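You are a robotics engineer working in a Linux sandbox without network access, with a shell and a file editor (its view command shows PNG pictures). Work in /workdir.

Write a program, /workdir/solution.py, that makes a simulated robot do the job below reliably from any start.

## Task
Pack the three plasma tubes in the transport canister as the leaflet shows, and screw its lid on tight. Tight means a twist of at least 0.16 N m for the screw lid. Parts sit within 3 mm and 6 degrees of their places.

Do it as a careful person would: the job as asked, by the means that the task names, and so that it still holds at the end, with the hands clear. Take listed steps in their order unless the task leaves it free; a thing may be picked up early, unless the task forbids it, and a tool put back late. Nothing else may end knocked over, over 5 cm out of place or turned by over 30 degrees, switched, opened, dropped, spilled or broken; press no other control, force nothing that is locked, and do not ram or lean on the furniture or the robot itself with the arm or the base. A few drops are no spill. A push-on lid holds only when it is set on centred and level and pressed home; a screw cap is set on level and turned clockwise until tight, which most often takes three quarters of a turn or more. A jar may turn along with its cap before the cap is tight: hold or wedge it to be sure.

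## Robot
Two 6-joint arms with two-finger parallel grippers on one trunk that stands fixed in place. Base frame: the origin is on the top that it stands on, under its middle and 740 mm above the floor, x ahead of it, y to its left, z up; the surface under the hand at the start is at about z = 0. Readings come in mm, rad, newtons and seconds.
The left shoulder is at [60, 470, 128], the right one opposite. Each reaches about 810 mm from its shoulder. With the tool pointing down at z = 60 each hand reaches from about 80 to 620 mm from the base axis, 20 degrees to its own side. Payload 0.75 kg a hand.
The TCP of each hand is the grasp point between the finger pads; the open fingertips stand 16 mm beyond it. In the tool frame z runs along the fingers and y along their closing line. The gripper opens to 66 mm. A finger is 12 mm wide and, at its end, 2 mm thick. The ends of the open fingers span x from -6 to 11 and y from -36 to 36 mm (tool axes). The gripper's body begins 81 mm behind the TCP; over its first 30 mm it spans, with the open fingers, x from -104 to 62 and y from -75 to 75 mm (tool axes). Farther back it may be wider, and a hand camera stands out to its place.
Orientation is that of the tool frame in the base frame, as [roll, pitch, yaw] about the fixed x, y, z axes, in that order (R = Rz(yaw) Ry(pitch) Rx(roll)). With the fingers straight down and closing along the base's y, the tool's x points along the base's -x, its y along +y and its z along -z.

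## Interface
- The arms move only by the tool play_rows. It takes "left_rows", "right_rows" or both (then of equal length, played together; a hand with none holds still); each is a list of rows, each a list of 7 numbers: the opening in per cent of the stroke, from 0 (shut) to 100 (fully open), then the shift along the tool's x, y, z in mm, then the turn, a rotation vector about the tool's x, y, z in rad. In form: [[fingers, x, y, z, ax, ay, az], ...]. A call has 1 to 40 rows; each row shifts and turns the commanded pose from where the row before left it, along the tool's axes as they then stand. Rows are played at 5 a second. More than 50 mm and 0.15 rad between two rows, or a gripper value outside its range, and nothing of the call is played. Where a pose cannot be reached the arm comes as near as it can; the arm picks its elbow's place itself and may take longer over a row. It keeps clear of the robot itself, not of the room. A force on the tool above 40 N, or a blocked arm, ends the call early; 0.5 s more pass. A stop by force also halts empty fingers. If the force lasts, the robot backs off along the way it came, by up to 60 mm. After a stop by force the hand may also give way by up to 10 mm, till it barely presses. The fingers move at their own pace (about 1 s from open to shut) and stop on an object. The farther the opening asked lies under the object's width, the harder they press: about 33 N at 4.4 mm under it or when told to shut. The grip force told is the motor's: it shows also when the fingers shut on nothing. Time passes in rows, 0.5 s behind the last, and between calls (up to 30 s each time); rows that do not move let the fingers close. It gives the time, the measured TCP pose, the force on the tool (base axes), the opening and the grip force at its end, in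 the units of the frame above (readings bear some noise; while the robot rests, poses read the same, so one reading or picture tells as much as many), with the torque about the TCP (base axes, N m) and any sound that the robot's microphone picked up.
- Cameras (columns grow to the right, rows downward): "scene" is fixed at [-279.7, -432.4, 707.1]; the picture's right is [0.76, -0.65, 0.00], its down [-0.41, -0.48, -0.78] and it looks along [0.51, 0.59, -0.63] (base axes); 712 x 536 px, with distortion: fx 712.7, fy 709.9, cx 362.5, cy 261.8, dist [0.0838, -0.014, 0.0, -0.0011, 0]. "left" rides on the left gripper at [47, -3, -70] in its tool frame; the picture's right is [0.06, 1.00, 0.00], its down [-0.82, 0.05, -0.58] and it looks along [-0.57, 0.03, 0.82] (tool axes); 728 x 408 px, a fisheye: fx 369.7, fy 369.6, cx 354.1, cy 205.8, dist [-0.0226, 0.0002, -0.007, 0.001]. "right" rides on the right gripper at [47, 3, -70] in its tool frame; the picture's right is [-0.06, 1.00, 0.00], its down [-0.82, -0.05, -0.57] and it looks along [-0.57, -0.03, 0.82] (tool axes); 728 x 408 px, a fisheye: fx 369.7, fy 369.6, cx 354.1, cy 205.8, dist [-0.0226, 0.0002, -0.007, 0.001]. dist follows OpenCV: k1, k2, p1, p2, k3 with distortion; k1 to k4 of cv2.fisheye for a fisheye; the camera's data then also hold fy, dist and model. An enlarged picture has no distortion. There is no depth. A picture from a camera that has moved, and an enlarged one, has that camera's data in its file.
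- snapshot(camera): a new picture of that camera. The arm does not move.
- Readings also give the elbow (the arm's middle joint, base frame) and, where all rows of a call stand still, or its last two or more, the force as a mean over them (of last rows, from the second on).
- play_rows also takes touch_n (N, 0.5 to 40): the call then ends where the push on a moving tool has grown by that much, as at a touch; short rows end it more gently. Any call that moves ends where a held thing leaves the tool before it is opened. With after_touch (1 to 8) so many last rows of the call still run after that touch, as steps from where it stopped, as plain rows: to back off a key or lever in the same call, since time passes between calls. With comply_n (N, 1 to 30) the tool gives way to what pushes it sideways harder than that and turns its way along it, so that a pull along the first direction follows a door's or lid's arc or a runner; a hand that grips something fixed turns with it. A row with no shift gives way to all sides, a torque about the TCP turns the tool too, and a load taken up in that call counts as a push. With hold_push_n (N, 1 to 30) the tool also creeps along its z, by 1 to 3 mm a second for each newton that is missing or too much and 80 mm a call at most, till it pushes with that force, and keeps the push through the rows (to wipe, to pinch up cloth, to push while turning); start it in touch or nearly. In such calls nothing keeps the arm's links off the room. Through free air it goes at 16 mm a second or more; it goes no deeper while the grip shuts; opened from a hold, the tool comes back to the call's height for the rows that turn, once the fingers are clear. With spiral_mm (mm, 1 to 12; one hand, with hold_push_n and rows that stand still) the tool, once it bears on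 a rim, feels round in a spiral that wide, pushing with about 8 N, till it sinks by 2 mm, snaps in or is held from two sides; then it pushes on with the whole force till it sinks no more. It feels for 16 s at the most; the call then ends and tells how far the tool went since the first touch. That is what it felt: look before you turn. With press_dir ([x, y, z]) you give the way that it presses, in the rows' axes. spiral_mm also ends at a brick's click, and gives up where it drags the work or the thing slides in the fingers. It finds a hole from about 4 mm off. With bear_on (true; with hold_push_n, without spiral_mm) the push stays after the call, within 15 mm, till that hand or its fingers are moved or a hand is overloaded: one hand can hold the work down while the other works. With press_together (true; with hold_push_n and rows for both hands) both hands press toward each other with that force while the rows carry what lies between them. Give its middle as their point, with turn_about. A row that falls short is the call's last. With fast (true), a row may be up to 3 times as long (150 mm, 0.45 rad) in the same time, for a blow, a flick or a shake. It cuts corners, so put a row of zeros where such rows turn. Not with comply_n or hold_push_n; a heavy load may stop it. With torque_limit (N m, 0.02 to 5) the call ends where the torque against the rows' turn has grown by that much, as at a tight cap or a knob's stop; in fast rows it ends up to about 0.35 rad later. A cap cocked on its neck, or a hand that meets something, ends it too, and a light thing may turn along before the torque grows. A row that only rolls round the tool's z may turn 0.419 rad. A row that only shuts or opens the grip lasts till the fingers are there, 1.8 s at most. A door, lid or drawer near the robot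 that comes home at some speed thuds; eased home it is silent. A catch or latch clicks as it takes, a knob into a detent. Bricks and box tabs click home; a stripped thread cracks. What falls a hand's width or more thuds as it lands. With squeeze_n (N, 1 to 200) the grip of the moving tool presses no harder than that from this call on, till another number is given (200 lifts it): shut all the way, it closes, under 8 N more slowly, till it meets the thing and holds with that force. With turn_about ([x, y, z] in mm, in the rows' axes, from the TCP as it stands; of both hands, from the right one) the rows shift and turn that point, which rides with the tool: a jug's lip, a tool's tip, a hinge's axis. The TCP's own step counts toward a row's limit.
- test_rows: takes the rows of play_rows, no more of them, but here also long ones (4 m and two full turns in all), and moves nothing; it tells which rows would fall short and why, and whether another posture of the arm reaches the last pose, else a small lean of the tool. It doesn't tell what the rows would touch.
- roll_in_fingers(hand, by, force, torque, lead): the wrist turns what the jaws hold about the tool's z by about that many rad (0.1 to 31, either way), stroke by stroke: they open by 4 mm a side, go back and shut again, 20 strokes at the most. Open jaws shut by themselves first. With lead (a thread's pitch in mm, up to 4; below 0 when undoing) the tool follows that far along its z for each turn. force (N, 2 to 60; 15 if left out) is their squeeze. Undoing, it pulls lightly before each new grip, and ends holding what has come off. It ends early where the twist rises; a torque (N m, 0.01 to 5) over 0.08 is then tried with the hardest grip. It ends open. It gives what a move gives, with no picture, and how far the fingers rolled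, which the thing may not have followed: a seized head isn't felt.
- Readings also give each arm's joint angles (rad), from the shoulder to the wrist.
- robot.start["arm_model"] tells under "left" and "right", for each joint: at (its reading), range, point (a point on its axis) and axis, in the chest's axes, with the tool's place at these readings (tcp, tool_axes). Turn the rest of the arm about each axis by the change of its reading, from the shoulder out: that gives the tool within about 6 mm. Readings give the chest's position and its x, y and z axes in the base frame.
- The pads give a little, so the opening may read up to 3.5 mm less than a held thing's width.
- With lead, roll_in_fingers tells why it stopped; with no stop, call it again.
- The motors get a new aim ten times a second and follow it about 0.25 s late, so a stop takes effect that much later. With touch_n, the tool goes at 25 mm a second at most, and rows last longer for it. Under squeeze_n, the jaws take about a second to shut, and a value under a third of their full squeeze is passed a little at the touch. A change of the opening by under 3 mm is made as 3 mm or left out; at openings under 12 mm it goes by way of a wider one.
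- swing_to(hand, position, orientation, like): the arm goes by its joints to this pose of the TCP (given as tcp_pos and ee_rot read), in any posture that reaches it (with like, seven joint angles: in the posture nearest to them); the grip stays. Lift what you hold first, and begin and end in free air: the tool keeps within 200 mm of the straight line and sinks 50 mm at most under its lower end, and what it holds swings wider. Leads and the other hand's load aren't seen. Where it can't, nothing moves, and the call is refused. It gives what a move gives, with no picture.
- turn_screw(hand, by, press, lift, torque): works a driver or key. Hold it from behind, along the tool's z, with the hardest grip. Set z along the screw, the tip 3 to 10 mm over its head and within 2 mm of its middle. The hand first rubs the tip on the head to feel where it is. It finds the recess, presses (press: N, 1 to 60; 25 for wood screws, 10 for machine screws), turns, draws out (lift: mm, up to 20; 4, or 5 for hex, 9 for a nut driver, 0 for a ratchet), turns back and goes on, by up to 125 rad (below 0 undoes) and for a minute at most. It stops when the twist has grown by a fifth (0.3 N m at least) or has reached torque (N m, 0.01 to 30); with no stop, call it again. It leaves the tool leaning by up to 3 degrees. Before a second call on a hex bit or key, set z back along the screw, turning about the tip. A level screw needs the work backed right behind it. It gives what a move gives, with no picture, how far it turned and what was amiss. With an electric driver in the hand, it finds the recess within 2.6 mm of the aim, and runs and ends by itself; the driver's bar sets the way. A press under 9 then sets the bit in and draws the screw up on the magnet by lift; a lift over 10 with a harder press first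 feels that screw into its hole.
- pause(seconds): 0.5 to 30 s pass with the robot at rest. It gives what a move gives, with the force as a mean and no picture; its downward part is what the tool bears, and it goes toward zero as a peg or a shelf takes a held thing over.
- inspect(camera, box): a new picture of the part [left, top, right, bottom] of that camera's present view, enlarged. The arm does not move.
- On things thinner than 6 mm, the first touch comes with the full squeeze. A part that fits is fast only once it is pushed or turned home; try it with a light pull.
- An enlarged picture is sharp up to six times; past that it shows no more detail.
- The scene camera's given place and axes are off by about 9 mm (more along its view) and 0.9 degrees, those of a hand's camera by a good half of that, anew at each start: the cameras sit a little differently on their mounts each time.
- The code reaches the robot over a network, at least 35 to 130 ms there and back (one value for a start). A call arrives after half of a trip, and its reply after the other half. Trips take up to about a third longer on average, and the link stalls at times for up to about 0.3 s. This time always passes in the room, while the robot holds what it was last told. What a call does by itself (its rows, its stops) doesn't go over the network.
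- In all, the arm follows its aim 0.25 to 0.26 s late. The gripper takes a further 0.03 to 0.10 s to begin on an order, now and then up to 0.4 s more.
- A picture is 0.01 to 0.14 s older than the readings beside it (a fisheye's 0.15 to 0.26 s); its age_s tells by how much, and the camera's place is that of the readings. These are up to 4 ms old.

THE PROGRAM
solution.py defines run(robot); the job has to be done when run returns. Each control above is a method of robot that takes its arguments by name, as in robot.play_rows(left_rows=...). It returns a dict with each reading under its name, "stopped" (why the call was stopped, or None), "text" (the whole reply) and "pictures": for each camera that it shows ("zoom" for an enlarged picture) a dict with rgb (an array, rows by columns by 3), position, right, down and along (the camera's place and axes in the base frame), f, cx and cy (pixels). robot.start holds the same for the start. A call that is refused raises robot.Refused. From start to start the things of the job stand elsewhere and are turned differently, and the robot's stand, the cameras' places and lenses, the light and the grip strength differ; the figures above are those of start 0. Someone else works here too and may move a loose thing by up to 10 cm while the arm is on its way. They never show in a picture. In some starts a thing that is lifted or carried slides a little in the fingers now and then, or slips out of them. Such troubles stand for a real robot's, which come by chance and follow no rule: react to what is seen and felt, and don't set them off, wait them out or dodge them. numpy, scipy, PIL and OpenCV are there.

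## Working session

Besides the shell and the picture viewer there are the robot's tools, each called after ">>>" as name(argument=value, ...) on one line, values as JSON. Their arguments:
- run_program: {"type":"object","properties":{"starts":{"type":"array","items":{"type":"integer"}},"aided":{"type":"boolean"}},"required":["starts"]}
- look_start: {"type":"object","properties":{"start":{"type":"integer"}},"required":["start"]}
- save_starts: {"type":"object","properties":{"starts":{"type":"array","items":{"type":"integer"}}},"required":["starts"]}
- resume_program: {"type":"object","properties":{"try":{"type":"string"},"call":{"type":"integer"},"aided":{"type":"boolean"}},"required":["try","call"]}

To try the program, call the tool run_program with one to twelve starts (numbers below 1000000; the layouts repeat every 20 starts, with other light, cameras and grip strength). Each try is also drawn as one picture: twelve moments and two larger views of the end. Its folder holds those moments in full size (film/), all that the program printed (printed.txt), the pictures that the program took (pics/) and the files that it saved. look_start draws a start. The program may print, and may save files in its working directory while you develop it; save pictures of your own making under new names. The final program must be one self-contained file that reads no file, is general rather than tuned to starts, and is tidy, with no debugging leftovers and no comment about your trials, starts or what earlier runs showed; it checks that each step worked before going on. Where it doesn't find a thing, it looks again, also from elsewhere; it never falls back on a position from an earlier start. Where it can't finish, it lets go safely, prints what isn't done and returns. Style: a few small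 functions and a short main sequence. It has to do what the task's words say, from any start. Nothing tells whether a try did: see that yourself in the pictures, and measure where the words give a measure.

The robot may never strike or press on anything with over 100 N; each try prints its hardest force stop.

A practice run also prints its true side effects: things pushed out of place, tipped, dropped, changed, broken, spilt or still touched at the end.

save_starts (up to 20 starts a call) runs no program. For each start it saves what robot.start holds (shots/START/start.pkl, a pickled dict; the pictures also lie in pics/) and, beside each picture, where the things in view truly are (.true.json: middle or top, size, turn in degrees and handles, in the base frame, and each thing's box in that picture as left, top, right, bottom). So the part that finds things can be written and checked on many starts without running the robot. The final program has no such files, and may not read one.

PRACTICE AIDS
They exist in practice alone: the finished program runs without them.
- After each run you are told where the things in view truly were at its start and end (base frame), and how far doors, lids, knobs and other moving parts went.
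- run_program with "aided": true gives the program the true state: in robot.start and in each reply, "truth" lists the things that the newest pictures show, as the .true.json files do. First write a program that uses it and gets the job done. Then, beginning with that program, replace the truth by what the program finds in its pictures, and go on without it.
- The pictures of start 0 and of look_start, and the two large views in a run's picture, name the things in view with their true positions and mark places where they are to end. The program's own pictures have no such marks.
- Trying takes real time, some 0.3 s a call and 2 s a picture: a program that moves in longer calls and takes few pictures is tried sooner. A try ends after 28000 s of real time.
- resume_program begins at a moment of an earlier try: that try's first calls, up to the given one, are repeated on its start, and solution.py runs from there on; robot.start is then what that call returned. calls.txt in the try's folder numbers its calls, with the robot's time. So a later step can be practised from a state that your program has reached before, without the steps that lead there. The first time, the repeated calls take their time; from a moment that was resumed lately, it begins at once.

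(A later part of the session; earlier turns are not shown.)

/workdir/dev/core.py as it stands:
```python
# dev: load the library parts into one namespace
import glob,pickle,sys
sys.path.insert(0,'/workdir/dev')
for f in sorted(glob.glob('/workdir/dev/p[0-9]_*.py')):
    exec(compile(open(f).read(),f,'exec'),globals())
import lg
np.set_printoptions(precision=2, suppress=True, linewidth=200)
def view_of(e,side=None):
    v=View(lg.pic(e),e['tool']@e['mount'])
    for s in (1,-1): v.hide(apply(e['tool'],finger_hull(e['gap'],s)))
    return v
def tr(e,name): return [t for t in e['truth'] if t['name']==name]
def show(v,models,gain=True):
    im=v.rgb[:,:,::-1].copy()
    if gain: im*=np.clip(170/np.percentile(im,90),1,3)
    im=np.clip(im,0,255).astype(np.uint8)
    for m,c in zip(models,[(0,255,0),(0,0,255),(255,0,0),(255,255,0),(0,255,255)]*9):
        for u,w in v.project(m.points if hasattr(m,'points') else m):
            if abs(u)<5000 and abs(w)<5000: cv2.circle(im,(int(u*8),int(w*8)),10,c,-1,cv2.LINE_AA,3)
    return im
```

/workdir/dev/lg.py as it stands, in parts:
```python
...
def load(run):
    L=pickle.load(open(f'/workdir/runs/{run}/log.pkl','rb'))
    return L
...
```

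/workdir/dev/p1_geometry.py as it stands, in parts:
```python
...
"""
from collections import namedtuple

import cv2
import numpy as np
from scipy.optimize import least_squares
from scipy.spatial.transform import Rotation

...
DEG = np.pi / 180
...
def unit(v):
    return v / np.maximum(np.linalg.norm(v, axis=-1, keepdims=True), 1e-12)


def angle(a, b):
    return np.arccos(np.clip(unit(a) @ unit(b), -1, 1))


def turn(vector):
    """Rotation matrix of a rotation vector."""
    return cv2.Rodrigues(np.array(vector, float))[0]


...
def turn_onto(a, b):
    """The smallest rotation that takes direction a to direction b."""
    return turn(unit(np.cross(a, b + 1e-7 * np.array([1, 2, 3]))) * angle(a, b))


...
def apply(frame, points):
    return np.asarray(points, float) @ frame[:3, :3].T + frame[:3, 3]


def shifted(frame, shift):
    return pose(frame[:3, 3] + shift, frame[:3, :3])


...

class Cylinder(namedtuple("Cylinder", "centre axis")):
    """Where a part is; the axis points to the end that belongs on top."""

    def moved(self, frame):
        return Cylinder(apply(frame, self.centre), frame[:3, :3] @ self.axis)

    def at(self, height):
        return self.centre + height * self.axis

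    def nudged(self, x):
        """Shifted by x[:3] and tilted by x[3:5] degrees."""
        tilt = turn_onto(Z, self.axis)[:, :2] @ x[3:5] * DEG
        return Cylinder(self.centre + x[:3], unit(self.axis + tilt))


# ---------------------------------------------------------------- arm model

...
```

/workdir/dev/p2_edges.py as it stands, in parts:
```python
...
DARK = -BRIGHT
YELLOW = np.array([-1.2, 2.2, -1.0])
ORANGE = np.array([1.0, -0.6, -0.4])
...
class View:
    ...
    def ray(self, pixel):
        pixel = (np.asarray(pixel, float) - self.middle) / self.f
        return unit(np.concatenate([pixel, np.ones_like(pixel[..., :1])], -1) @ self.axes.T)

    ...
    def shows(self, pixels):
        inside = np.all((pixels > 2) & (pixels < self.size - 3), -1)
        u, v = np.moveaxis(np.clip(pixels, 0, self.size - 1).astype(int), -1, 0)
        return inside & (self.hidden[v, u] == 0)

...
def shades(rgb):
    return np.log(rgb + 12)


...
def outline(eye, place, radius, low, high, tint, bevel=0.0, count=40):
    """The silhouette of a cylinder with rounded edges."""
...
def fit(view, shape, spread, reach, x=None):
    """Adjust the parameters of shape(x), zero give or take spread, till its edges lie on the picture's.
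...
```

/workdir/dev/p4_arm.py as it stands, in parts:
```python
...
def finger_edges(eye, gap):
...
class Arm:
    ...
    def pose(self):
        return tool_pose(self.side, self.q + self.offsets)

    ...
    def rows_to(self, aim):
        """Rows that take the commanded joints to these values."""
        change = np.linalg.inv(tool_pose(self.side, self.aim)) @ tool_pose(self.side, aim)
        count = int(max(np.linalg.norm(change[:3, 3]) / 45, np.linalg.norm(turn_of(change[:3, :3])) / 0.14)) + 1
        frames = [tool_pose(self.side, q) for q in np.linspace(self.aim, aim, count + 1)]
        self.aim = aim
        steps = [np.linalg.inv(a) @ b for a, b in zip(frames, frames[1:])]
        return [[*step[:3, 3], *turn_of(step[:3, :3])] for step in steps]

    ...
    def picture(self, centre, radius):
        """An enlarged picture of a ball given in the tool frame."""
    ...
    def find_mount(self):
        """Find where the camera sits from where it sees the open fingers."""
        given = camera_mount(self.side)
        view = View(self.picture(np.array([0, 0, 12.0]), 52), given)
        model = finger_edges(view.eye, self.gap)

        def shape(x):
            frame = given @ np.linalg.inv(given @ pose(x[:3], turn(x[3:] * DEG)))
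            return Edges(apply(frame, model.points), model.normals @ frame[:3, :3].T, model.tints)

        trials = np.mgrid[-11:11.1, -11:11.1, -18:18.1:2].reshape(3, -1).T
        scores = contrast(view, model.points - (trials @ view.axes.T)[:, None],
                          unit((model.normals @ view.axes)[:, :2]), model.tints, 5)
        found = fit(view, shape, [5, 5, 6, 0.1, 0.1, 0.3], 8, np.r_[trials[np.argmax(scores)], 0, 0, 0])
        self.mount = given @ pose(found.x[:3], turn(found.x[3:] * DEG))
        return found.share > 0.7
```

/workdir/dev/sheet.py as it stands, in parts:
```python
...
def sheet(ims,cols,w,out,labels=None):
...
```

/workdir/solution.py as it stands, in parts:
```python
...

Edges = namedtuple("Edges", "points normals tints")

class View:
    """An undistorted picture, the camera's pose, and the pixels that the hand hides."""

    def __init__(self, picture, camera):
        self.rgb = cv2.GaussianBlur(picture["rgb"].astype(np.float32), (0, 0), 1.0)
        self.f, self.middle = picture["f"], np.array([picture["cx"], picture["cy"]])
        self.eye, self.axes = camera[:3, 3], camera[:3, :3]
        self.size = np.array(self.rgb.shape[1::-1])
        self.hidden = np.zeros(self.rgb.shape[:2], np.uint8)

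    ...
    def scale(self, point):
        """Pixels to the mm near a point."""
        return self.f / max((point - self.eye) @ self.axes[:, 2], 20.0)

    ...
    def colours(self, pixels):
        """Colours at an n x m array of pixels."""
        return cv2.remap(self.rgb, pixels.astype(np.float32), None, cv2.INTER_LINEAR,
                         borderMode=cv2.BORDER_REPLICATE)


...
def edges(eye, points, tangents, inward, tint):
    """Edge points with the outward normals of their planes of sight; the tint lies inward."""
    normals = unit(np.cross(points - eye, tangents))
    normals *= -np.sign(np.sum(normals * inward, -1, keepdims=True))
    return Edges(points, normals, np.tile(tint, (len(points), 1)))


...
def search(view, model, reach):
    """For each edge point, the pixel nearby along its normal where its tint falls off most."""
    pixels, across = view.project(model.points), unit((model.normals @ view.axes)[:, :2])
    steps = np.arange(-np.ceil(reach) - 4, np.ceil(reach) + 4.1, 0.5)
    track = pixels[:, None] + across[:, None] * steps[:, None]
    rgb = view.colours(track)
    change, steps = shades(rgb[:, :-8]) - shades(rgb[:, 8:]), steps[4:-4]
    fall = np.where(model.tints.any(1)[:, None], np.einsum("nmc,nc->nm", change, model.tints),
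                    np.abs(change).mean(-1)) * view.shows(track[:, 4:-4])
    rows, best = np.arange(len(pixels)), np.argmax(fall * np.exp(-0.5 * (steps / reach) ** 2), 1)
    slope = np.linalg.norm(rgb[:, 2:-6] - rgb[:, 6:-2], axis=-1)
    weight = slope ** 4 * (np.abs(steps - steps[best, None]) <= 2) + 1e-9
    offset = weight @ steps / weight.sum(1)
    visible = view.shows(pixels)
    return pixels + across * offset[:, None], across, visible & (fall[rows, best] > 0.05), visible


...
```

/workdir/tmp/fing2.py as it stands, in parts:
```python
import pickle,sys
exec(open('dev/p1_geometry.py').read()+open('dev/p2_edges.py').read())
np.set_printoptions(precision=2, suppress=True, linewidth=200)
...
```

View /workdir/tmp/s2.png

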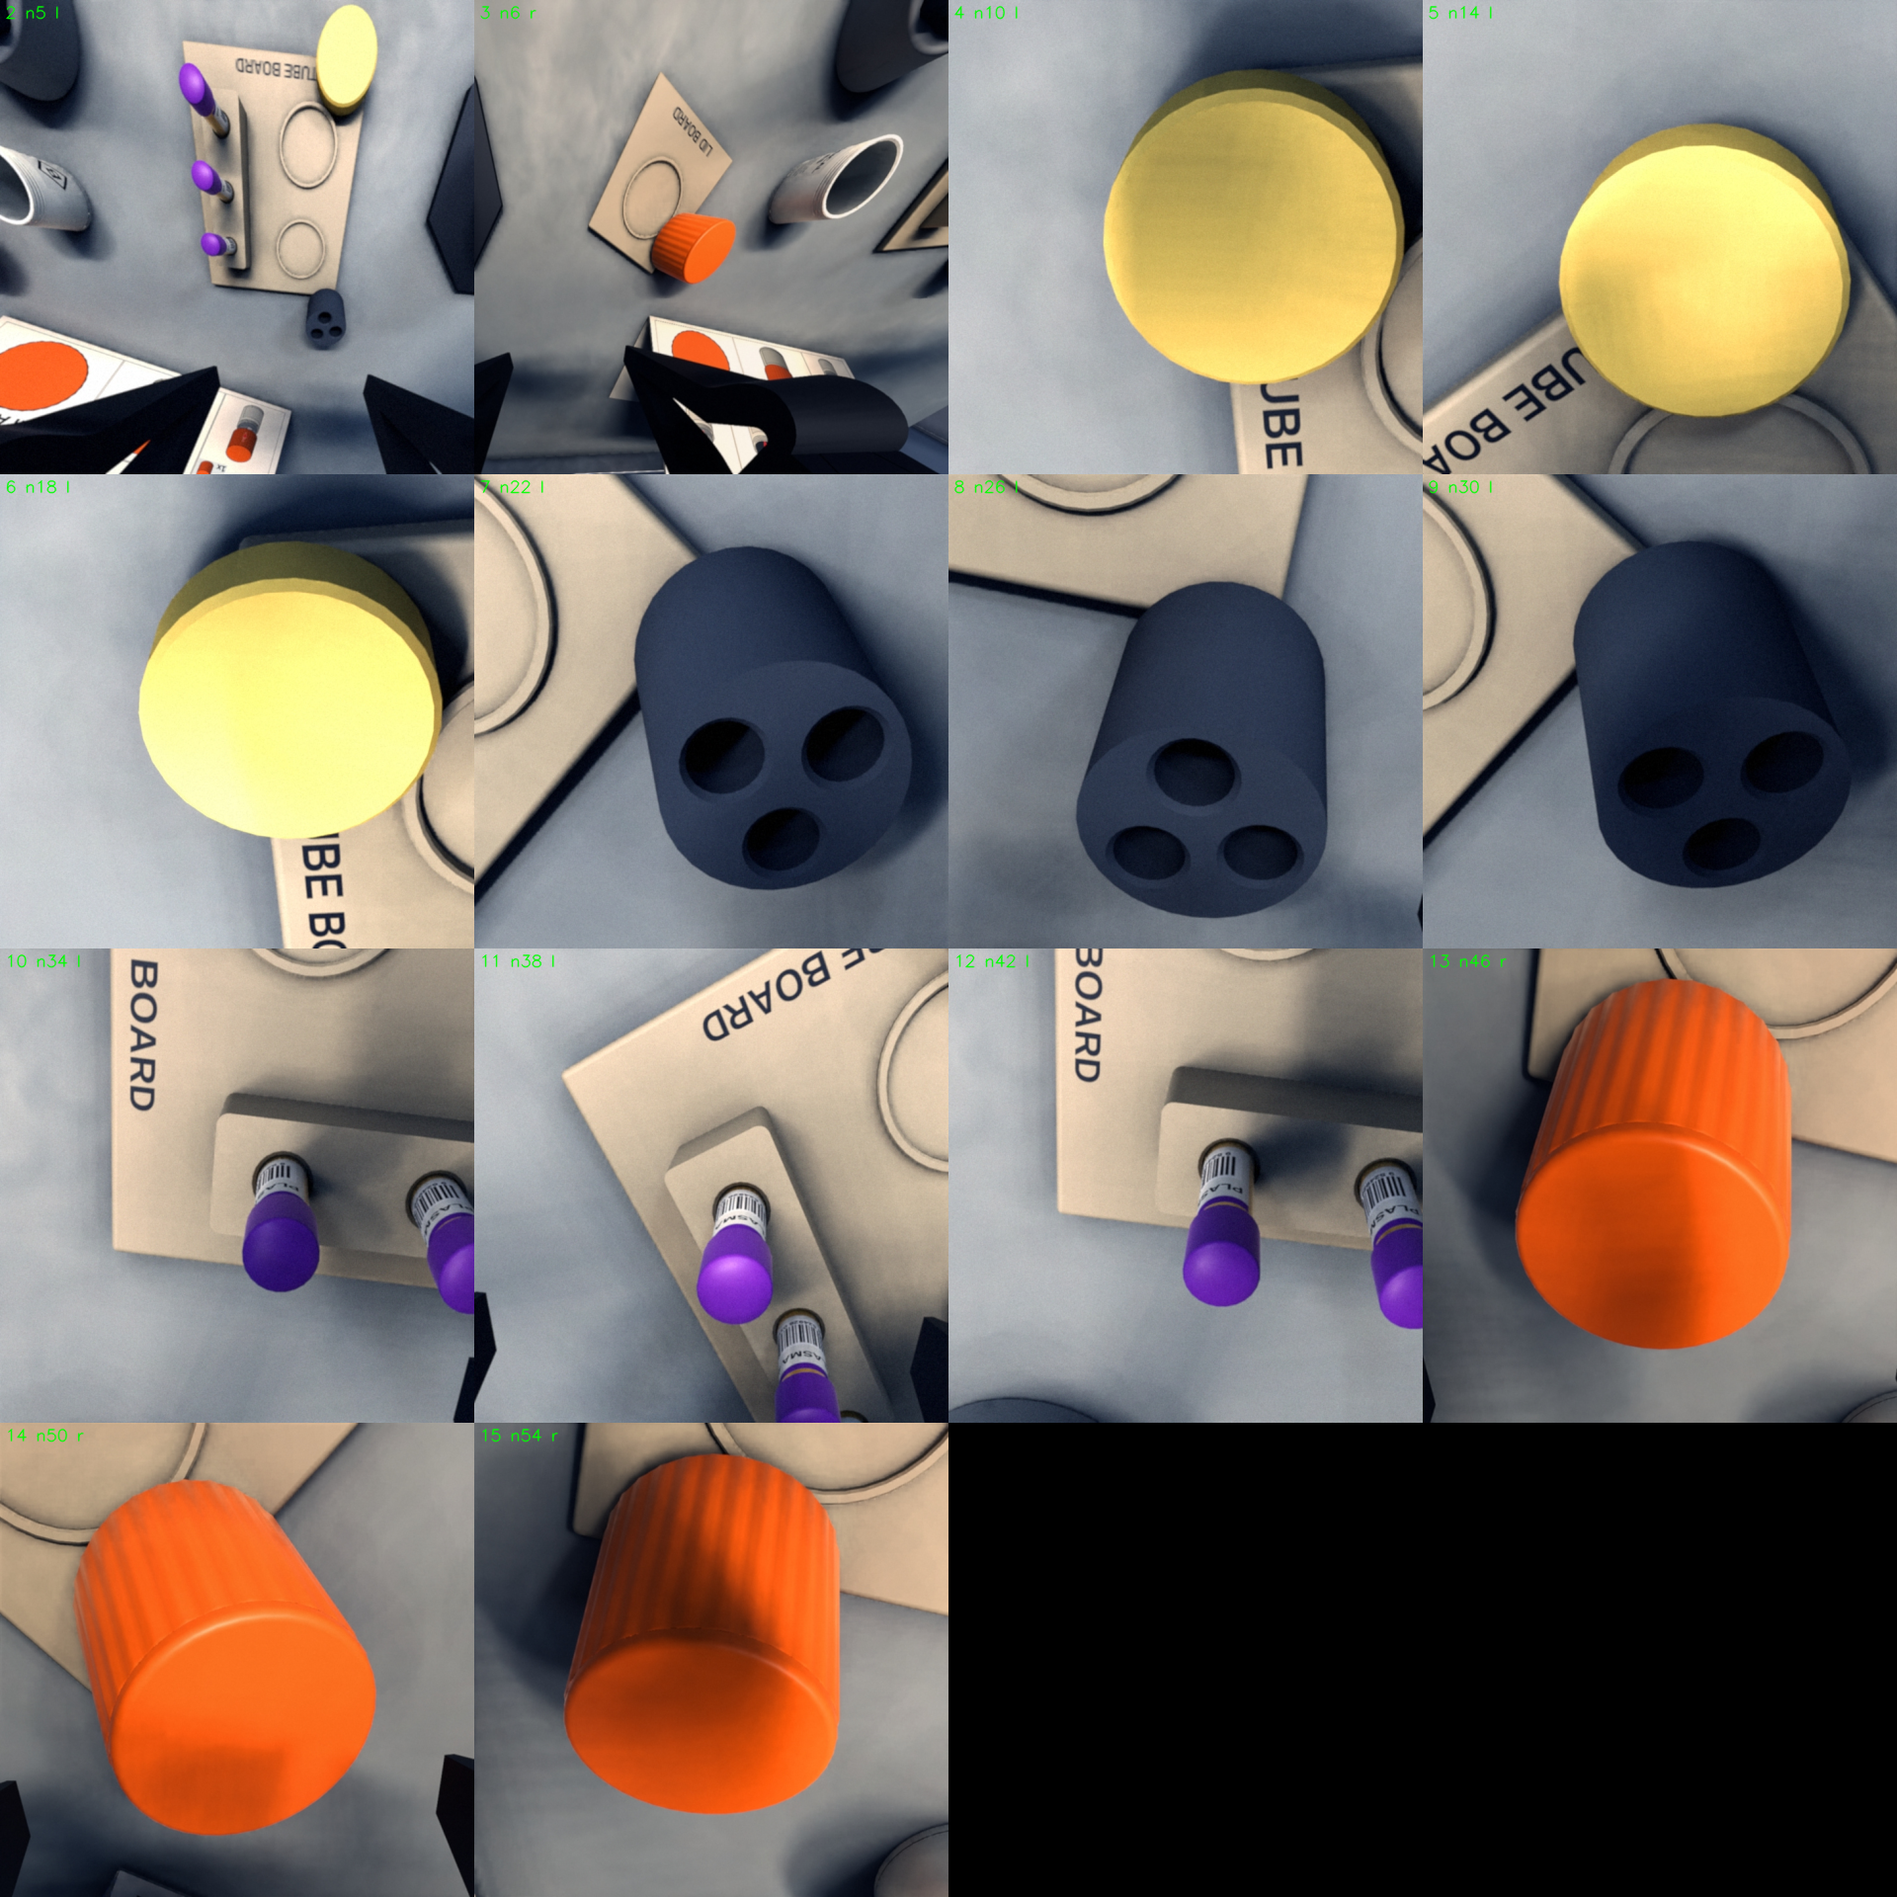

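View /workdir/tmp/s.png

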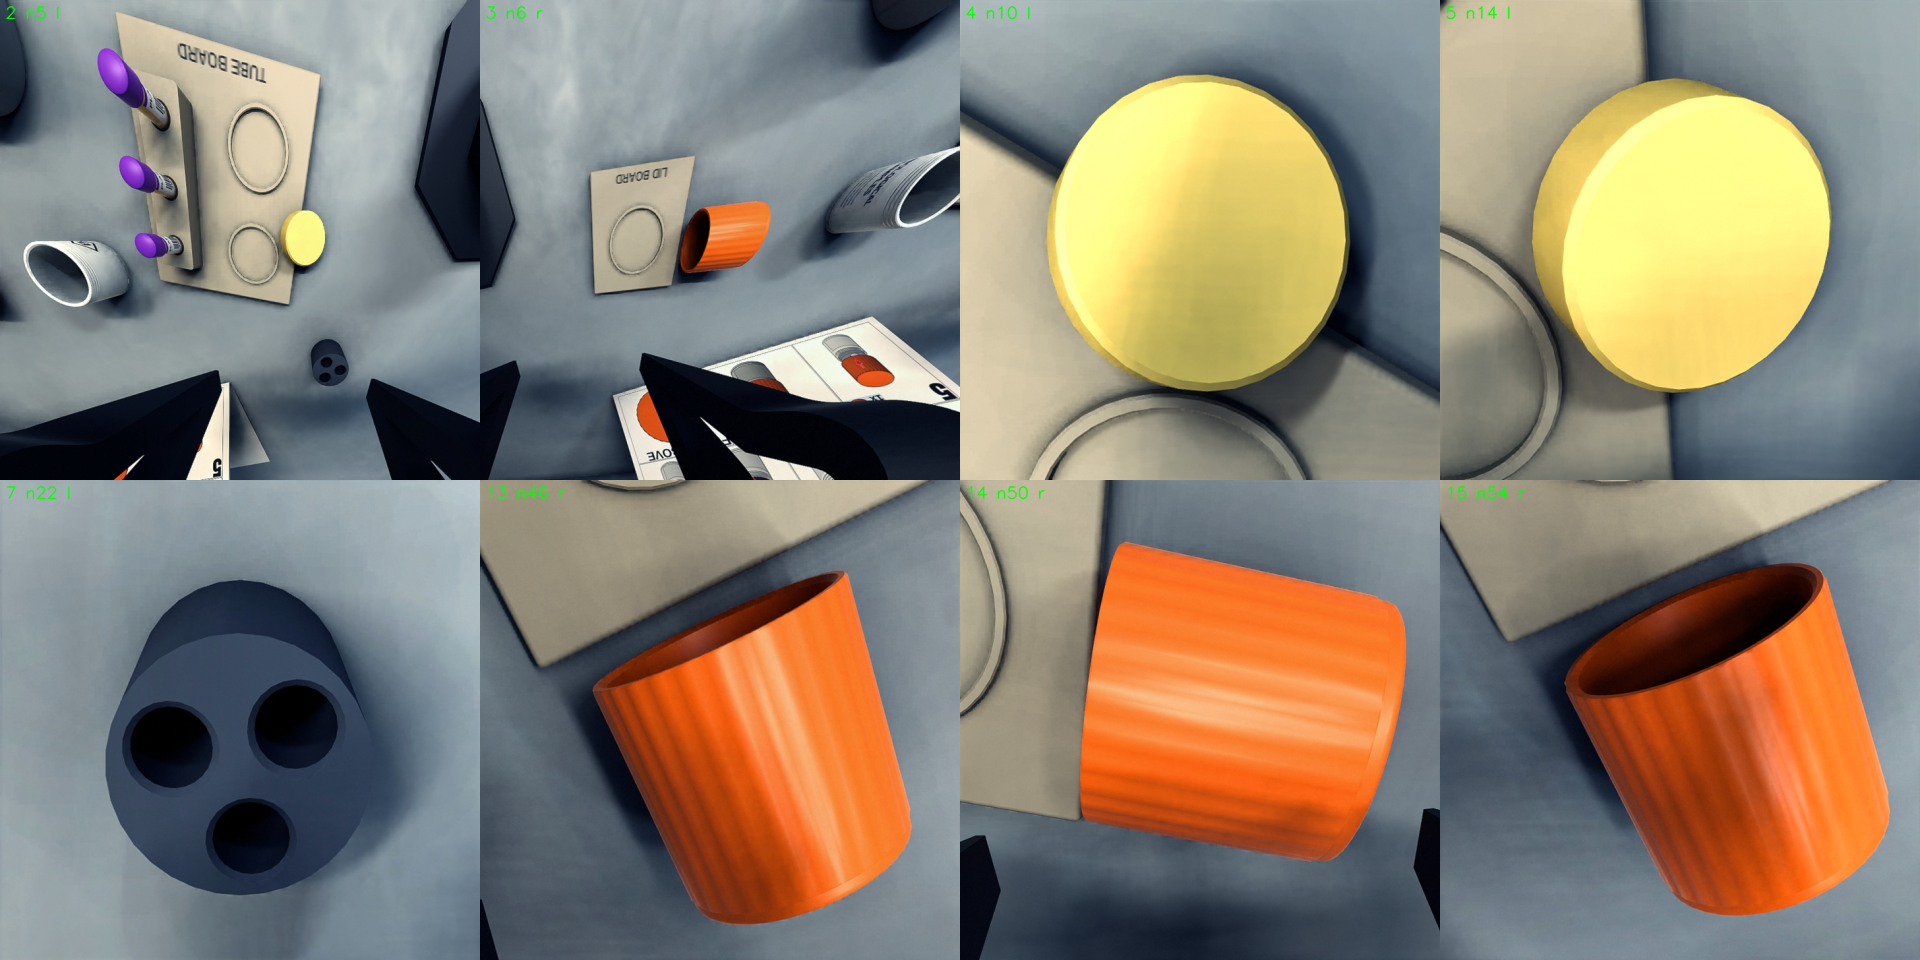

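```bash
cd /workdir && cat > tmp/dims.py <<'EOF'
exec(open('/workdir/dev/core.py').read())
import time
def spiral(n):
    k=np.arange(n)+0.5; z=1-k/n; a=k*np.pi*(3-5**.5); r=np.sqrt(1-z*z)
    return np.c_[r*np.cos(a),r*np.sin(a),z]
AXES=np.vstack([Z,spiral(400)])
def blobs(view,tint,levels):
    level=shades(view.rgb)@tint
    for th in levels:
        mask=((level>th)&(view.hidden==0)).astype(np.uint8)
        mask=cv2.morphologyEx(mask,cv2.MORPH_OPEN,np.ones((3,3),np.uint8))
        for c in cv2.findContours(mask,cv2.RETR_EXTERNAL,cv2.CHAIN_APPROX_NONE)[0]:
            if len(c)>40: yield th,c[:,0].astype(float)
def solid(view,contour,r,h,bevel):
    a=np.arange(36)*np.pi/18; out=np.c_[np.cos(a),np.sin(a)]
    p=contour[np.argmax(contour@out.T,0)]+0.5*out
    ok=view.shows(p+3*out)
    p,out=p[ok],out[ok]
    if len(p)<18: return None
    n=unit(np.cross(view.ray(p),view.ray(p+out@[[0,1],[-1,0]])))
    n*=np.sign(np.sum(n*(view.ray(p+out)-view.ray(p)),1,keepdims=True))
    cos=n@AXES.T
    support=(r-bevel)*np.sqrt(np.maximum(1-cos**2,0))+(h/2-bevel)*np.abs(cos)+bevel
    c=np.linalg.lstsq(n,-support,rcond=None)[0]
    miss=np.sqrt(((n@c+support)**2).mean(0))
    return c.T+view.eye,miss
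ims=[]
for run in ('010_start0','010_start3','010_start8'):
  L=lg.load(run)
  for e in L[4:]:
    v=view_of(e); name=e['tag']
    if name=='plasma tube': continue
    t=min(tr(e,name),key=lambda t:0); c=np.array(t['centre'])
    r,h,tint,bev,lv={'absorbent pad':(22.5,16,YELLOW,1.5,[0.4]),'screw lid':(30,59,ORANGE,2,[0.5]),'foam insert':(22.5,50,DARK,0.5,-np.arange(3.4,4.8,0.15))}[name]
    best=None
    for th,ct in blobs(v,tint,lv):
        s=solid(v,ct,r,h,bev)
        if s is None: continue
        k=s[1].argmin()
        if abs(s[0][k,2]-c[2])<20 and (best is None or s[1][k]<best[0]): best=(s[1][k],Cylinder(s[0][k],AXES[k]),th)
    if best is None: print(run,name,'none'); continue
    g=best[1]
    def sh(x): return outline(v.eye,g.nudged(x),r,-h/2,h/2,tint,bev+x[5])
    f=fit(v,sh,[5,5,5,10,10,1],10)
    p=g.nudged(f.x)
    print(run,name,'blob %.2f th %.2f'%(best[0],best[2]),f.x,'share %.2f'%f.share,p.centre-c,'tilt %.1f'%(angle(p.axis,Z)/DEG),t['tilt'],p.axis)
    ims.append(show(v,[sh(f.x)]))
lg.sheet(ims[9:],6,320,'/workdir/tmp/s.png')
EOF
python3 tmp/dims.py
```

```text
010_start0 absorbent pad blob 0.12 th 0.40 [ 0.15  0.84  2.43 -3.41 -4.47  0.43] share 1.00 [-14.71  -9.59   1.36] tilt 4.4 0 [0.07 0.02 1.  ]
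010_start0 absorbent pad blob 0.12 th 0.40 [-0.14  0.04  0.85  0.45  1.04  0.36] share 0.88 [-12.9   -8.53   1.37] tilt 4.0 0 [0.03 0.06 1.  ]
010_start0 absorbent pad blob 0.41 th 0.40 [-0.17  2.35  2.13 -2.09  2.86  0.16] share 0.91 [-13.42  -8.93   1.92] tilt 4.2 0 [0.07 0.02 1.  ]
010_start0 foam insert blob 0.49 th -4.60 [ 0.36 -1.09 -1.42 -2.04 -0.51  0.15] share 0.50 [-0.56 -7.72 13.36] tilt 27.9 0 [-0.46  0.07  0.88]
010_start0 foam insert blob 0.20 th -4.60 [ 0.17 -0.1  -0.05 -0.    0.79  0.17] share 1.00 [ -7.34 -10.84   2.44] tilt 3.6 0 [0.02 0.06 1.  ]
010_start0 foam insert blob 0.82 th -4.45 [ 2.9  -2.81 -7.42  3.22 -3.85 -0.56] share 0.58 [-9.25 -4.78 11.32] tilt 12.0 0 [-0.04  0.2   0.98]
010_start0 screw lid blob 0.66 th 0.50 [-0.82  0.06 -0.01  3.71  0.67  0.96] share 0.94 [-1.24  4.78  0.87] tilt 1.7 180 [-0.01 -0.03  1.  ]
010_start0 screw lid blob 0.32 th 0.50 [-0.79  0.29  1.23 -0.5  -0.67  0.89] share 0.94 [-2.13  4.01  0.5 ] tilt 0.8 180 [-0.01 -0.01  1.  ]
010_start0 screw lid blob 0.49 th 0.50 [-1.35 -1.71  2.3  -0.51 -1.56  0.68] share 0.95 [-0.51  3.19  0.99] tilt 1.6 180 [-0.01 -0.03  1.  ]
010_start3 absorbent pad blob 0.24 th 0.40 [ 0.3   0.82  2.1   5.89  1.74 -0.31] share 0.81 [ 9.46  0.35 -1.42] tilt 30.0 0 [-0.19  0.46  0.87]
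010_start3 absorbent pad blob 0.13 th 0.40 [-0.43  0.39  1.11 -2.16 -0.92  0.45] share 0.89 [ 7.62  1.15 -1.57] tilt 2.3 0 [-0.04 -0.02  1.  ]
010_start3 absorbent pad blob 0.69 th 0.40 [ 0.04  0.35  0.53 20.59 13.97  0.14] share 0.65 [ 7.82  0.97 -3.05] tilt 7.7 0 [-0.13 -0.03  0.99]
010_start3 foam insert blob 2.31 th -4.15 [ 0.9  -2.14 -3.53 13.86 -5.69  0.19] share 0.32 [ 12.94   5.14 -12.44] tilt 35.9 16 [ 0.49 -0.32  0.81]
010_start3 foam insert blob 0.13 th -4.30 [-1.31 -0.14  1.95 -4.48 -0.1  -0.21] share 0.98 [3.75 5.39 0.57] tilt 15.3 16 [ 0.26 -0.05  0.96]
010_start3 foam insert blob 1.66 th -4.00 [-0.1  -0.71 -0.45  1.56  0.91  0.09] share 0.24 [ 0.74 14.85 15.6 ] tilt 7.8 16 [-0.04  0.13  0.99]
010_start3 screw lid blob 0.49 th 0.50 [-0.45 -1.29  2.43 -4.53 -3.87  0.09] share 0.86 [-2.61 -7.46  0.06] tilt 22.4 21 [0.22 0.31 0.92]
010_start3 screw lid blob 0.38 th 0.50 [-1.12 -0.58  1.26 -4.46 -3.92 -0.26] share 0.85 [-2.05 -6.39 -0.74] tilt 22.4 21 [0.22 0.31 0.92]
010_start3 screw lid blob 0.63 th 0.50 [-0.37 -1.04  0.69 -4.75 -4.46 -0.25] share 0.88 [-2.28 -7.23 -0.79] tilt 21.8 21 [0.22 0.3  0.93]
010_start8 absorbent pad blob 0.06 th 0.40 [-0.05  0.27  0.69  0.31 -0.06  0.27] share 1.00 [-1.25  0.33 -1.17] tilt 26.6 27 [0.05 0.45 0.89]
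010_start8 absorbent pad blob 0.10 th 0.40 [-0.29  0.16  1.01  1.42  1.27  0.22] share 0.96 [-1.18  0.13 -1.59] tilt 28.1 27 [0.07 0.47 0.88]
010_start8 absorbent pad blob 0.05 th 0.40 [-0.07  0.17  0.31  0.28  0.67 -0.11] share 1.00 [ 1.53  0.98 -1.31] tilt 27.3 27 [0.05 0.46 0.89]
010_start8 foam insert blob 0.73 th -4.30 [-0.43 -0.71  0.17 -0.8  -1.96 -0.18] share 0.94 [-1.41 -0.01  1.04] tilt 0.8 0 [0.   0.01 1.  ]
010_start8 foam insert blob 0.14 th -4.45 [ 0.2   0.05 -0.36 -0.01  0.55 -0.06] share 1.00 [-1.68 -0.75  0.89] tilt 0.5 0 [-0.    0.01  1.  ]
010_start8 foam insert blob 0.17 th -4.00 [-0.04 -0.15 -0.11  0.29  0.65 -0.27] share 1.00 [0.11 2.4  0.85] tilt 0.7 0 [0.01 0.01 1.  ]
010_start8 screw lid blob 0.54 th 0.50 [ 0.15  0.06  0.53 -2.15 -0.02  0.22] share 0.84 [-7.24  4.88  2.69] tilt 87.9 90 [-0.02  1.    0.04]
010_start8 screw lid blob 0.54 th 0.50 [ 0.02  0.06  0.05 -1.91  0.92 -0.27] share 0.94 [-7.03  4.85  2.54] tilt 88.8 90 [-0.02  1.    0.02]
010_start8 screw lid blob 0.55 th 0.50 [ 0.02 -0.97  0.54  0.3  -7.62 -0.15] share 0.83 [-10.6    5.44   2.4 ] tilt 93.1 90 [ 0.03 -1.   -0.05]
```

```bash
cd /workdir && mkdir -p dev/old && cp dev/p*.py dev/old/ && python3 - <<'EOF'
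s=open('dev/p1_geometry.py').read()
a=s.index('class Cylinder'); b=s.index('# ---------------------------------------------------------------- arm model')
s=s[:a]+'''def nudged(frame, x):
    """A pose shifted by x[:3] and turned by x[3:] degrees, in its own axes."""
    return frame @ pose(x[:3], turn(x[3:] * DEG))


def around(angles):
    """Directions in the x-y plane."""
    return np.stack([np.cos(angles), np.sin(angles), np.zeros_like(angles)], -1)


'''+s[b:]
s=s.replace('import numpy as np\n','import numpy as np\nfrom numpy.linalg import inv, norm\n').replace('np.linalg.norm(','norm(').replace('np.linalg.inv(','inv(')
open('dev/p1_geometry.py','w').write(s)
EOF
cat > dev/p2_edges.py <<'EOF'
# ---------------------------------------------------------------- edge fitting

BRIGHT = np.array([1, 1, 1]) / 3          # tints: weights on the logarithms of red, green, blue
DARK = -BRIGHT
YELLOW = np.array([-1.2, 2.2, -1.0])
ORANGE = np.array([1.0, -0.6, -0.4])
PURPLE = np.array([0.6, -1.2, 0.6])
TAN = np.array([1.0, 0, -1.0])
ANY = np.zeros(3)                         # an edge between any two colours

Edges = namedtuple("Edges", "points normals tints")
Fit = namedtuple("Fit", "pose share visible")


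class View:
    """An undistorted picture, the camera's pose, and the pixels that the hand hides."""

    def __init__(self, picture, camera):
        self.rgb = cv2.GaussianBlur(picture["rgb"].astype(np.float32), (0, 0), 1.0)
        self.f, self.middle = picture["f"], np.array([picture["cx"], picture["cy"]])
        self.eye, self.axes = camera[:3, 3], camera[:3, :3]
        self.size = np.array(self.rgb.shape[1::-1])
        self.hidden = np.zeros(self.rgb.shape[:2], np.uint8)

    def project(self, points):
        p = (points - self.eye) @ self.axes
        return p[..., :2] / np.maximum(p[..., 2:], 1.0) * self.f + self.middle

    def ray(self, pixel):
        pixel = (np.asarray(pixel, float) - self.middle) / self.f
        return unit(np.concatenate([pixel, np.ones_like(pixel[..., :1])], -1) @ self.axes.T)

    def scale(self, point):
        """Pixels to the mm near a point."""
        return self.f / max((point - self.eye) @ self.axes[:, 2], 20.0)

    def hide(self, points, grow=4):
        hull = cv2.convexHull(np.clip(self.project(points), -2e4, 2e4).astype(np.int32))
        cv2.fillConvexPoly(self.hidden, hull, 1)
        cv2.polylines(self.hidden, [hull], True, 1, 2 * grow)

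    def shows(self, pixels):
        inside = np.all((pixels > 2) & (pixels < self.size - 3), -1)
        u, v = np.moveaxis(np.clip(pixels, 0, self.size - 1).astype(int), -1, 0)
        return inside & (self.hidden[v, u] == 0)

    def colours(self, pixels):
        """Colours at an n x m array of pixels."""
        return cv2.remap(self.rgb, pixels.astype(np.float32), None, cv2.INTER_LINEAR,
                         borderMode=cv2.BORDER_REPLICATE)

    def tint_at(self, points, tint):
        """A tint's strength at an n x m array of points; not a number where they are hidden."""
        pixels = self.project(points)
        return np.where(self.shows(pixels), shades(self.colours(pixels)) @ tint, np.nan)


def shades(rgb):
    return np.log(rgb + 12)


def edges(eye, points, tangents, inward, tint):
    """Edge points with the outward normals of their planes of sight; the tint lies inward."""
    normals = unit(np.cross(points - eye, tangents))
    normals *= -np.sign(np.sum(normals * inward, -1, keepdims=True))
    return Edges(points, normals, np.tile(tint, (len(points), 1)))


def joined(*lists):
    return Edges(*map(np.vstack, zip(*lists)))


def only(model, keep):
    return Edges(*(values[keep] for values in model))


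def line(eye, a, b, inward, tint, count):
    return edges(eye, np.linspace(a, b, count), b - a, inward, tint)


def circle(eye, centre, radius, tint, count):
    out = around(np.arange(count) * 2 * np.pi / count)
    return edges(eye, centre + radius * out, np.cross(Z, out), -out, tint)


def near_side(eye, model):
    """Which points on a cylinder round the z axis have their wall turned toward the eye."""
    return np.sum((eye - model.points)[:, :2] * model.points[:, :2], 1) > 0


def surface(profile, count=72):
    """Points on the solid of revolution of a list of (radius, height)."""
    out = around(np.arange(count) * 2 * np.pi / count)
    return np.vstack([radius * out + height * Z for radius, height in profile])


def outline(eye, profile, tint, count):
    """Evenly spaced points on the silhouette of a convex solid of revolution."""
    points = surface(profile)
    middle = points.mean(0)
    seen = (points - eye) @ turn_onto(Z, middle - eye)
    flat = seen[:, :2] / np.maximum(seen[:, 2:], 1.0)
    hull = cv2.convexHull(flat.astype(np.float32), returnPoints=False)[:, 0]
    hull = np.r_[hull, hull[0]]
    along = np.r_[0, np.cumsum(norm(np.diff(flat[hull], axis=0), axis=1))] + 1e-9 * np.arange(len(hull))
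    index = np.interp((np.arange(count) + 0.5) / count * along[-1], along, np.arange(len(hull)))
    first, second = points[hull[index.astype(int)]], points[hull[index.astype(int) + 1]]
    samples = first + index[:, None] % 1 * (second - first)
    return edges(eye, samples, second - first, middle - samples, tint)


def search(view, model, reach):
    """For each edge point, how far along its normal its tint falls off most, in pixels."""
    pixels, across = view.project(model.points), unit((model.normals @ view.axes)[:, :2])
    steps = np.arange(-np.ceil(reach) - 4, np.ceil(reach) + 4.1, 0.5)
    track = pixels[:, None] + across[:, None] * steps[:, None]
    rgb = view.colours(track)
    change, steps = shades(rgb[:, :-8]) - shades(rgb[:, 8:]), steps[4:-4]
    fall = np.where(model.tints.any(1)[:, None], np.einsum("nmc,nc->nm", change, model.tints),
                    np.abs(change).mean(-1)) * view.shows(track[:, 4:-4])
    best = np.argmax(fall * np.exp(-0.5 * (steps / reach) ** 2), 1)
    slope = norm(rgb[:, 2:-6] - rgb[:, 6:-2], axis=-1)
    weight = slope ** 4 * (np.abs(steps - steps[best, None]) <= 2) + 1e-9
    clear = fall[np.arange(len(best)), best] > 0.05
    return weight @ steps / weight.sum(1), across, clear & view.shows(pixels)


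def fit(view, model, guess, shift, tilt, spin=10.0):
    """Adjust a pose, known to so many mm and degrees, till the edges model(eye) lie on the picture's.

    Gives it with the share of the visible edge points that match and the share that is visible.
    """
    spread, x = np.array([shift, shift, shift, tilt, tilt, spin], float), np.zeros(6)
    reach = np.clip(shift * view.scale(guess[:3, 3]), 3, 40)
    for width in np.r_[np.geomspace(reach, 2.5, int(2 + 2 * np.log2(reach))), 2.5]:
        frame = nudged(guess, x)
        local = model(apply(inv(frame), view.eye))
        placed = Edges(apply(frame, local.points), local.normals @ frame[:3, :3].T, local.tints)
        miss, across, good = search(view, placed, width)
        pixels, step = view.project(placed.points), np.zeros(6)
        slopes = np.array([np.sum((view.project(apply(nudged(guess, x + dx), local.points)) - pixels) * across, 1)
                           for dx in 0.01 * np.eye(6)]).T / 0.01
        for tolerance in (width, width / 2, width / 3, width / 3):
            weight = good / (1 + ((miss - slopes @ step) / tolerance) ** 2) ** 2 / (1 + width / 3) ** 2
            step = np.linalg.solve(slopes.T * weight @ slopes + np.diag(spread ** -2),
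                                   slopes.T @ (weight * miss) - x / spread ** 2)
        x = x + step
    matched, visible = good / (1 + ((miss - slopes @ step) / 1.5) ** 4), view.shows(pixels)
    return Fit(nudged(guess, x), matched.sum() / max(visible.sum(), 1), visible.mean())


def best_shift(view, model, guess, shifts, width):
    """The guess, shifted to where the model's tints fall off most over so many pixels."""
    local = model(apply(inv(guess), view.eye))
    across = unit((local.normals @ guess[:3, :3].T @ view.axes)[:, :2])
    pixels = view.project(apply(guess, local.points) + shifts[:, None])
    inner, outer = (shades(view.colours(pixels + side * width * across)) for side in (-1, 1))
    falls = np.tanh(2 * np.sum((inner - outer) * local.tints, -1)) * view.shows(pixels)
    return shifted(guess, shifts[np.argmax(falls.mean(1))])


EOF
python3 - <<'EOF'
s=open('/workdir/dev/p4_arm.py').read()
s=s.replace('np.linalg.norm(','norm(').replace('np.linalg.inv(','inv(')
a=s.index('        model = finger_edges(view.eye'); b=s.index('        return found.share > 0.7')
s=s[:a]+'''        model = partial(finger_edges, gap=self.gap)
        shifts = np.mgrid[-11:11.1, -11:11.1, -18:18.1:2].reshape(3, -1).T @ view.axes.T
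        found = fit(view, model, best_shift(view, model, pose(), shifts, 5), 2, 0.1, 0.3)
        self.mount = inv(found.pose) @ given
'''+s[b:]
open('/workdir/dev/p4_arm.py','w').write(s)
s=open('/workdir/dev/p1_geometry.py').read()
s=s.replace('from collections import namedtuple\n','from collections import namedtuple\nfrom functools import partial\n')
open('/workdir/dev/p1_geometry.py','w').write(s)
EOF
cat > tmp/dims2.py <<'EOF'
exec(open('/workdir/dev/core.py').read())
exec(open('/workdir/tmp/dims.py').read().split('ims=[]')[0].split('import time')[1])
D={}
for run in ('010_start0','010_start3','010_start8'):
  L=lg.load(run)
  for e in L[4:]:
    v=view_of(e); name=e['tag']
    if name=='plasma tube': continue
    t=min(tr(e,name),key=lambda t:0); c=np.array(t['centre'])
    r,h,tint,bev,lv={'absorbent pad':(22.5,16,YELLOW,2,[0.4]),'screw lid':(30,59,ORANGE,2,[0.5]),'foam insert':(22.5,50,DARK,0.5,-np.arange(3.4,4.8,0.15))}[name]
    best=None
    for th,ct in blobs(v,tint,lv):
        s=solid(v,ct,r,h,bev)
        if s is None: continue
        k=s[1].argmin()
        if abs(s[0][k,2]-c[2])<20 and (best is None or s[1][k]<best[0]): best=(s[1][k],pose(s[0][k],turn_onto(Z,AXES[k])),th)
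    g=best[1]
    if name=='absorbent pad' and t['tilt']==0: g=pose(g[:3,3])
    D.setdefault(name,[]).append((run,v,g,t))
pickle.dump(D,open('/workdir/tmp/D.pkl','wb'))
for c in (0.8,1.0,1.2,1.5,1.8):
    prof=[(22.45-c,-8),(22.45,-8+c),(22.45,8-c),(22.45-c,8)]
    def model(eye):
        e=circle(eye,Z*(8-c),22.45,ANY,50)
        return joined(outline(eye,prof,YELLOW,90),only(e,near_side(eye,e)))
    F=[fit(v,model,g,2,10) for _,v,g,t in D['absorbent pad']]
    print(c,np.array([f.share for f in F]),np.array([f.pose[2,3]-d[3]['centre'][2] for f,d in zip(F,D['absorbent pad'])]))
for b0,b1,r in ((0.3,2,30),(0.3,3,30),(0.3,4,30),(0.8,3,30),(0.8,4,30),(0.3,3,29.8),(0.3,3,30.2)):
    prof=[(r-b0,-29.5),(r,-29.5+b0)]+[(r-b1+b1*np.cos(a),29.5-b1+b1*np.sin(a)) for a in np.linspace(0,np.pi/2,5)]
    model=lambda eye: outline(eye,prof,ORANGE,120)
    F=[max([fit(v,model,g@pose(axes=turn(X*a)),2,10) for a in (0,np.pi)],key=lambda f:f.share) for _,v,g,t in D['screw lid']]
    print(b0,b1,r,np.array([f.share for f in F]),np.array([f.pose[2,3]-d[3]['centre'][2] for f,d in zip(F,D['screw lid'])]),np.array([angle(f.pose[:3,2],Z)/DEG for f in F]).round())
EOF
python3 tmp/dims2.py
```

```text
0.8 [0.88 0.78 0.77 0.93 0.79 0.74 0.97 0.71 0.99] [ 0.71  1.07  0.47 -1.69 -2.01 -2.38 -1.65 -1.82 -1.34]
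1.0 [0.91 0.81 0.78 0.96 0.84 0.79 0.98 0.73 0.99] [ 1.03  1.21  0.72 -1.41 -2.03 -2.38 -1.44 -2.   -1.13]
1.2 [0.92 0.82 0.78 0.97 0.89 0.91 0.98 0.85 0.99] [ 1.27  1.47  1.43 -1.14 -1.68 -2.29 -1.23 -1.62 -0.91]
1.5 [0.94 0.84 0.92 0.99 0.93 0.97 0.98 0.95 0.99] [ 1.7   1.77  2.5  -0.66 -1.2  -1.53 -0.86 -1.08 -0.58]
1.8 [0.95 0.85 0.91 0.98 0.94 0.89 0.99 0.86 0.98] [ 2.2   2.1   3.15 -0.19 -0.74 -0.9  -0.51 -0.56 -0.24]
0.3 2 30 [0.87 0.87 0.87 0.84 0.85 0.86 0.9  0.96 0.87] [-0.41 -0.38  0.16 -0.4  -0.78 -1.58  2.55  2.28  1.77] [  2.   1.   2.  21.  22. 158.  88.  88.  87.]
0.3 3 30 [0.88 0.89 0.9  0.88 0.87 0.92 0.97 0.97 0.94] [-1.86  0.37  1.02  0.32 -0.14 -0.36  2.66  2.73  2.11] [179.   1.   2.  22.  22.  22.  88.  88.  88.]
0.3 4 30 [0.9  0.88 0.92 0.91 0.91 0.92 0.97 0.91 0.92] [1.39 1.2  1.86 1.06 0.56 0.5  2.98 2.5  2.6 ] [ 2.  1.  2. 23. 23. 22. 89. 91. 89.]
0.8 3 30 [0.89 0.89 0.92 0.89 0.88 0.9  0.96 0.96 0.9 ] [ 0.51  0.41  1.06  0.51 -0.   -0.01  2.68  2.94  2.41] [ 2.  1.  2. 22. 23. 22. 88. 88. 88.]
0.8 4 30 [0.89 0.89 0.92 0.88 0.88 0.86 0.92 0.92 0.9 ] [-1.29  1.21  1.89  1.1   0.68  0.63  2.72  2.86  2.54] [179.   1.   2.  23.  23.  23.  89.  91.  89.]
0.3 3 29.8 [0.88 0.88 0.88 0.86 0.9  0.89 0.95 0.97 0.85] [-0.95  1.12  1.85  1.21  0.62  0.42  3.54  3.23  3.05] [179.   1.   2.  22.  22.  21.  88.  88.  87.]
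0.3 3 30.2 [0.9  0.89 0.92 0.89 0.89 0.91 0.97 0.92 0.92] [-0.44 -0.37  0.2  -0.57 -0.91 -1.12  1.92  1.9   1.41] [ 2.  1.  2. 22. 22. 22. 89. 91. 88.]
```

```bash
cd /workdir && cat > tmp/dims3.py <<'EOF'
exec(open('/workdir/dev/core.py').read())
D=pickle.load(open('/workdir/tmp/D.pkl','rb'))
b0,b1,r=0.3,3.5,30
prof=[(r-b0,-29.5),(r,-29.5+b0)]+[(r-b1+b1*np.cos(a),29.5-b1+b1*np.sin(a)) for a in np.linspace(0,np.pi/2,5)]
model=lambda eye: outline(eye,prof,ORANGE,120)
ims=[]
for k in (0,2,3,7):
    _,v,g,t=D['screw lid'][k]
    F=[fit(v,model,g@pose(axes=turn(X*a)),2,10) for a in (0,np.pi)]
    f=F[1] if k<3 else max(F,key=lambda f:f.share)
    print([x.share for x in F])
    ims.append(show(v,[apply(f.pose,model(apply(inv(f.pose),v.eye)).points)]))
lg.sheet(ims,2,728,'/workdir/tmp/s.png')
EOF
python3 tmp/dims3.py
```

```text
[np.float64(0.8964449424846054), np.float64(0.8756297294154721)]
[np.float64(0.9111808890233969), np.float64(0.8480945323391486)]
[np.float64(0.9243675747860486), np.float64(0.7953196840814966)]
[np.float64(0.9705709277488336), np.float64(0.9093393947242469)]
```

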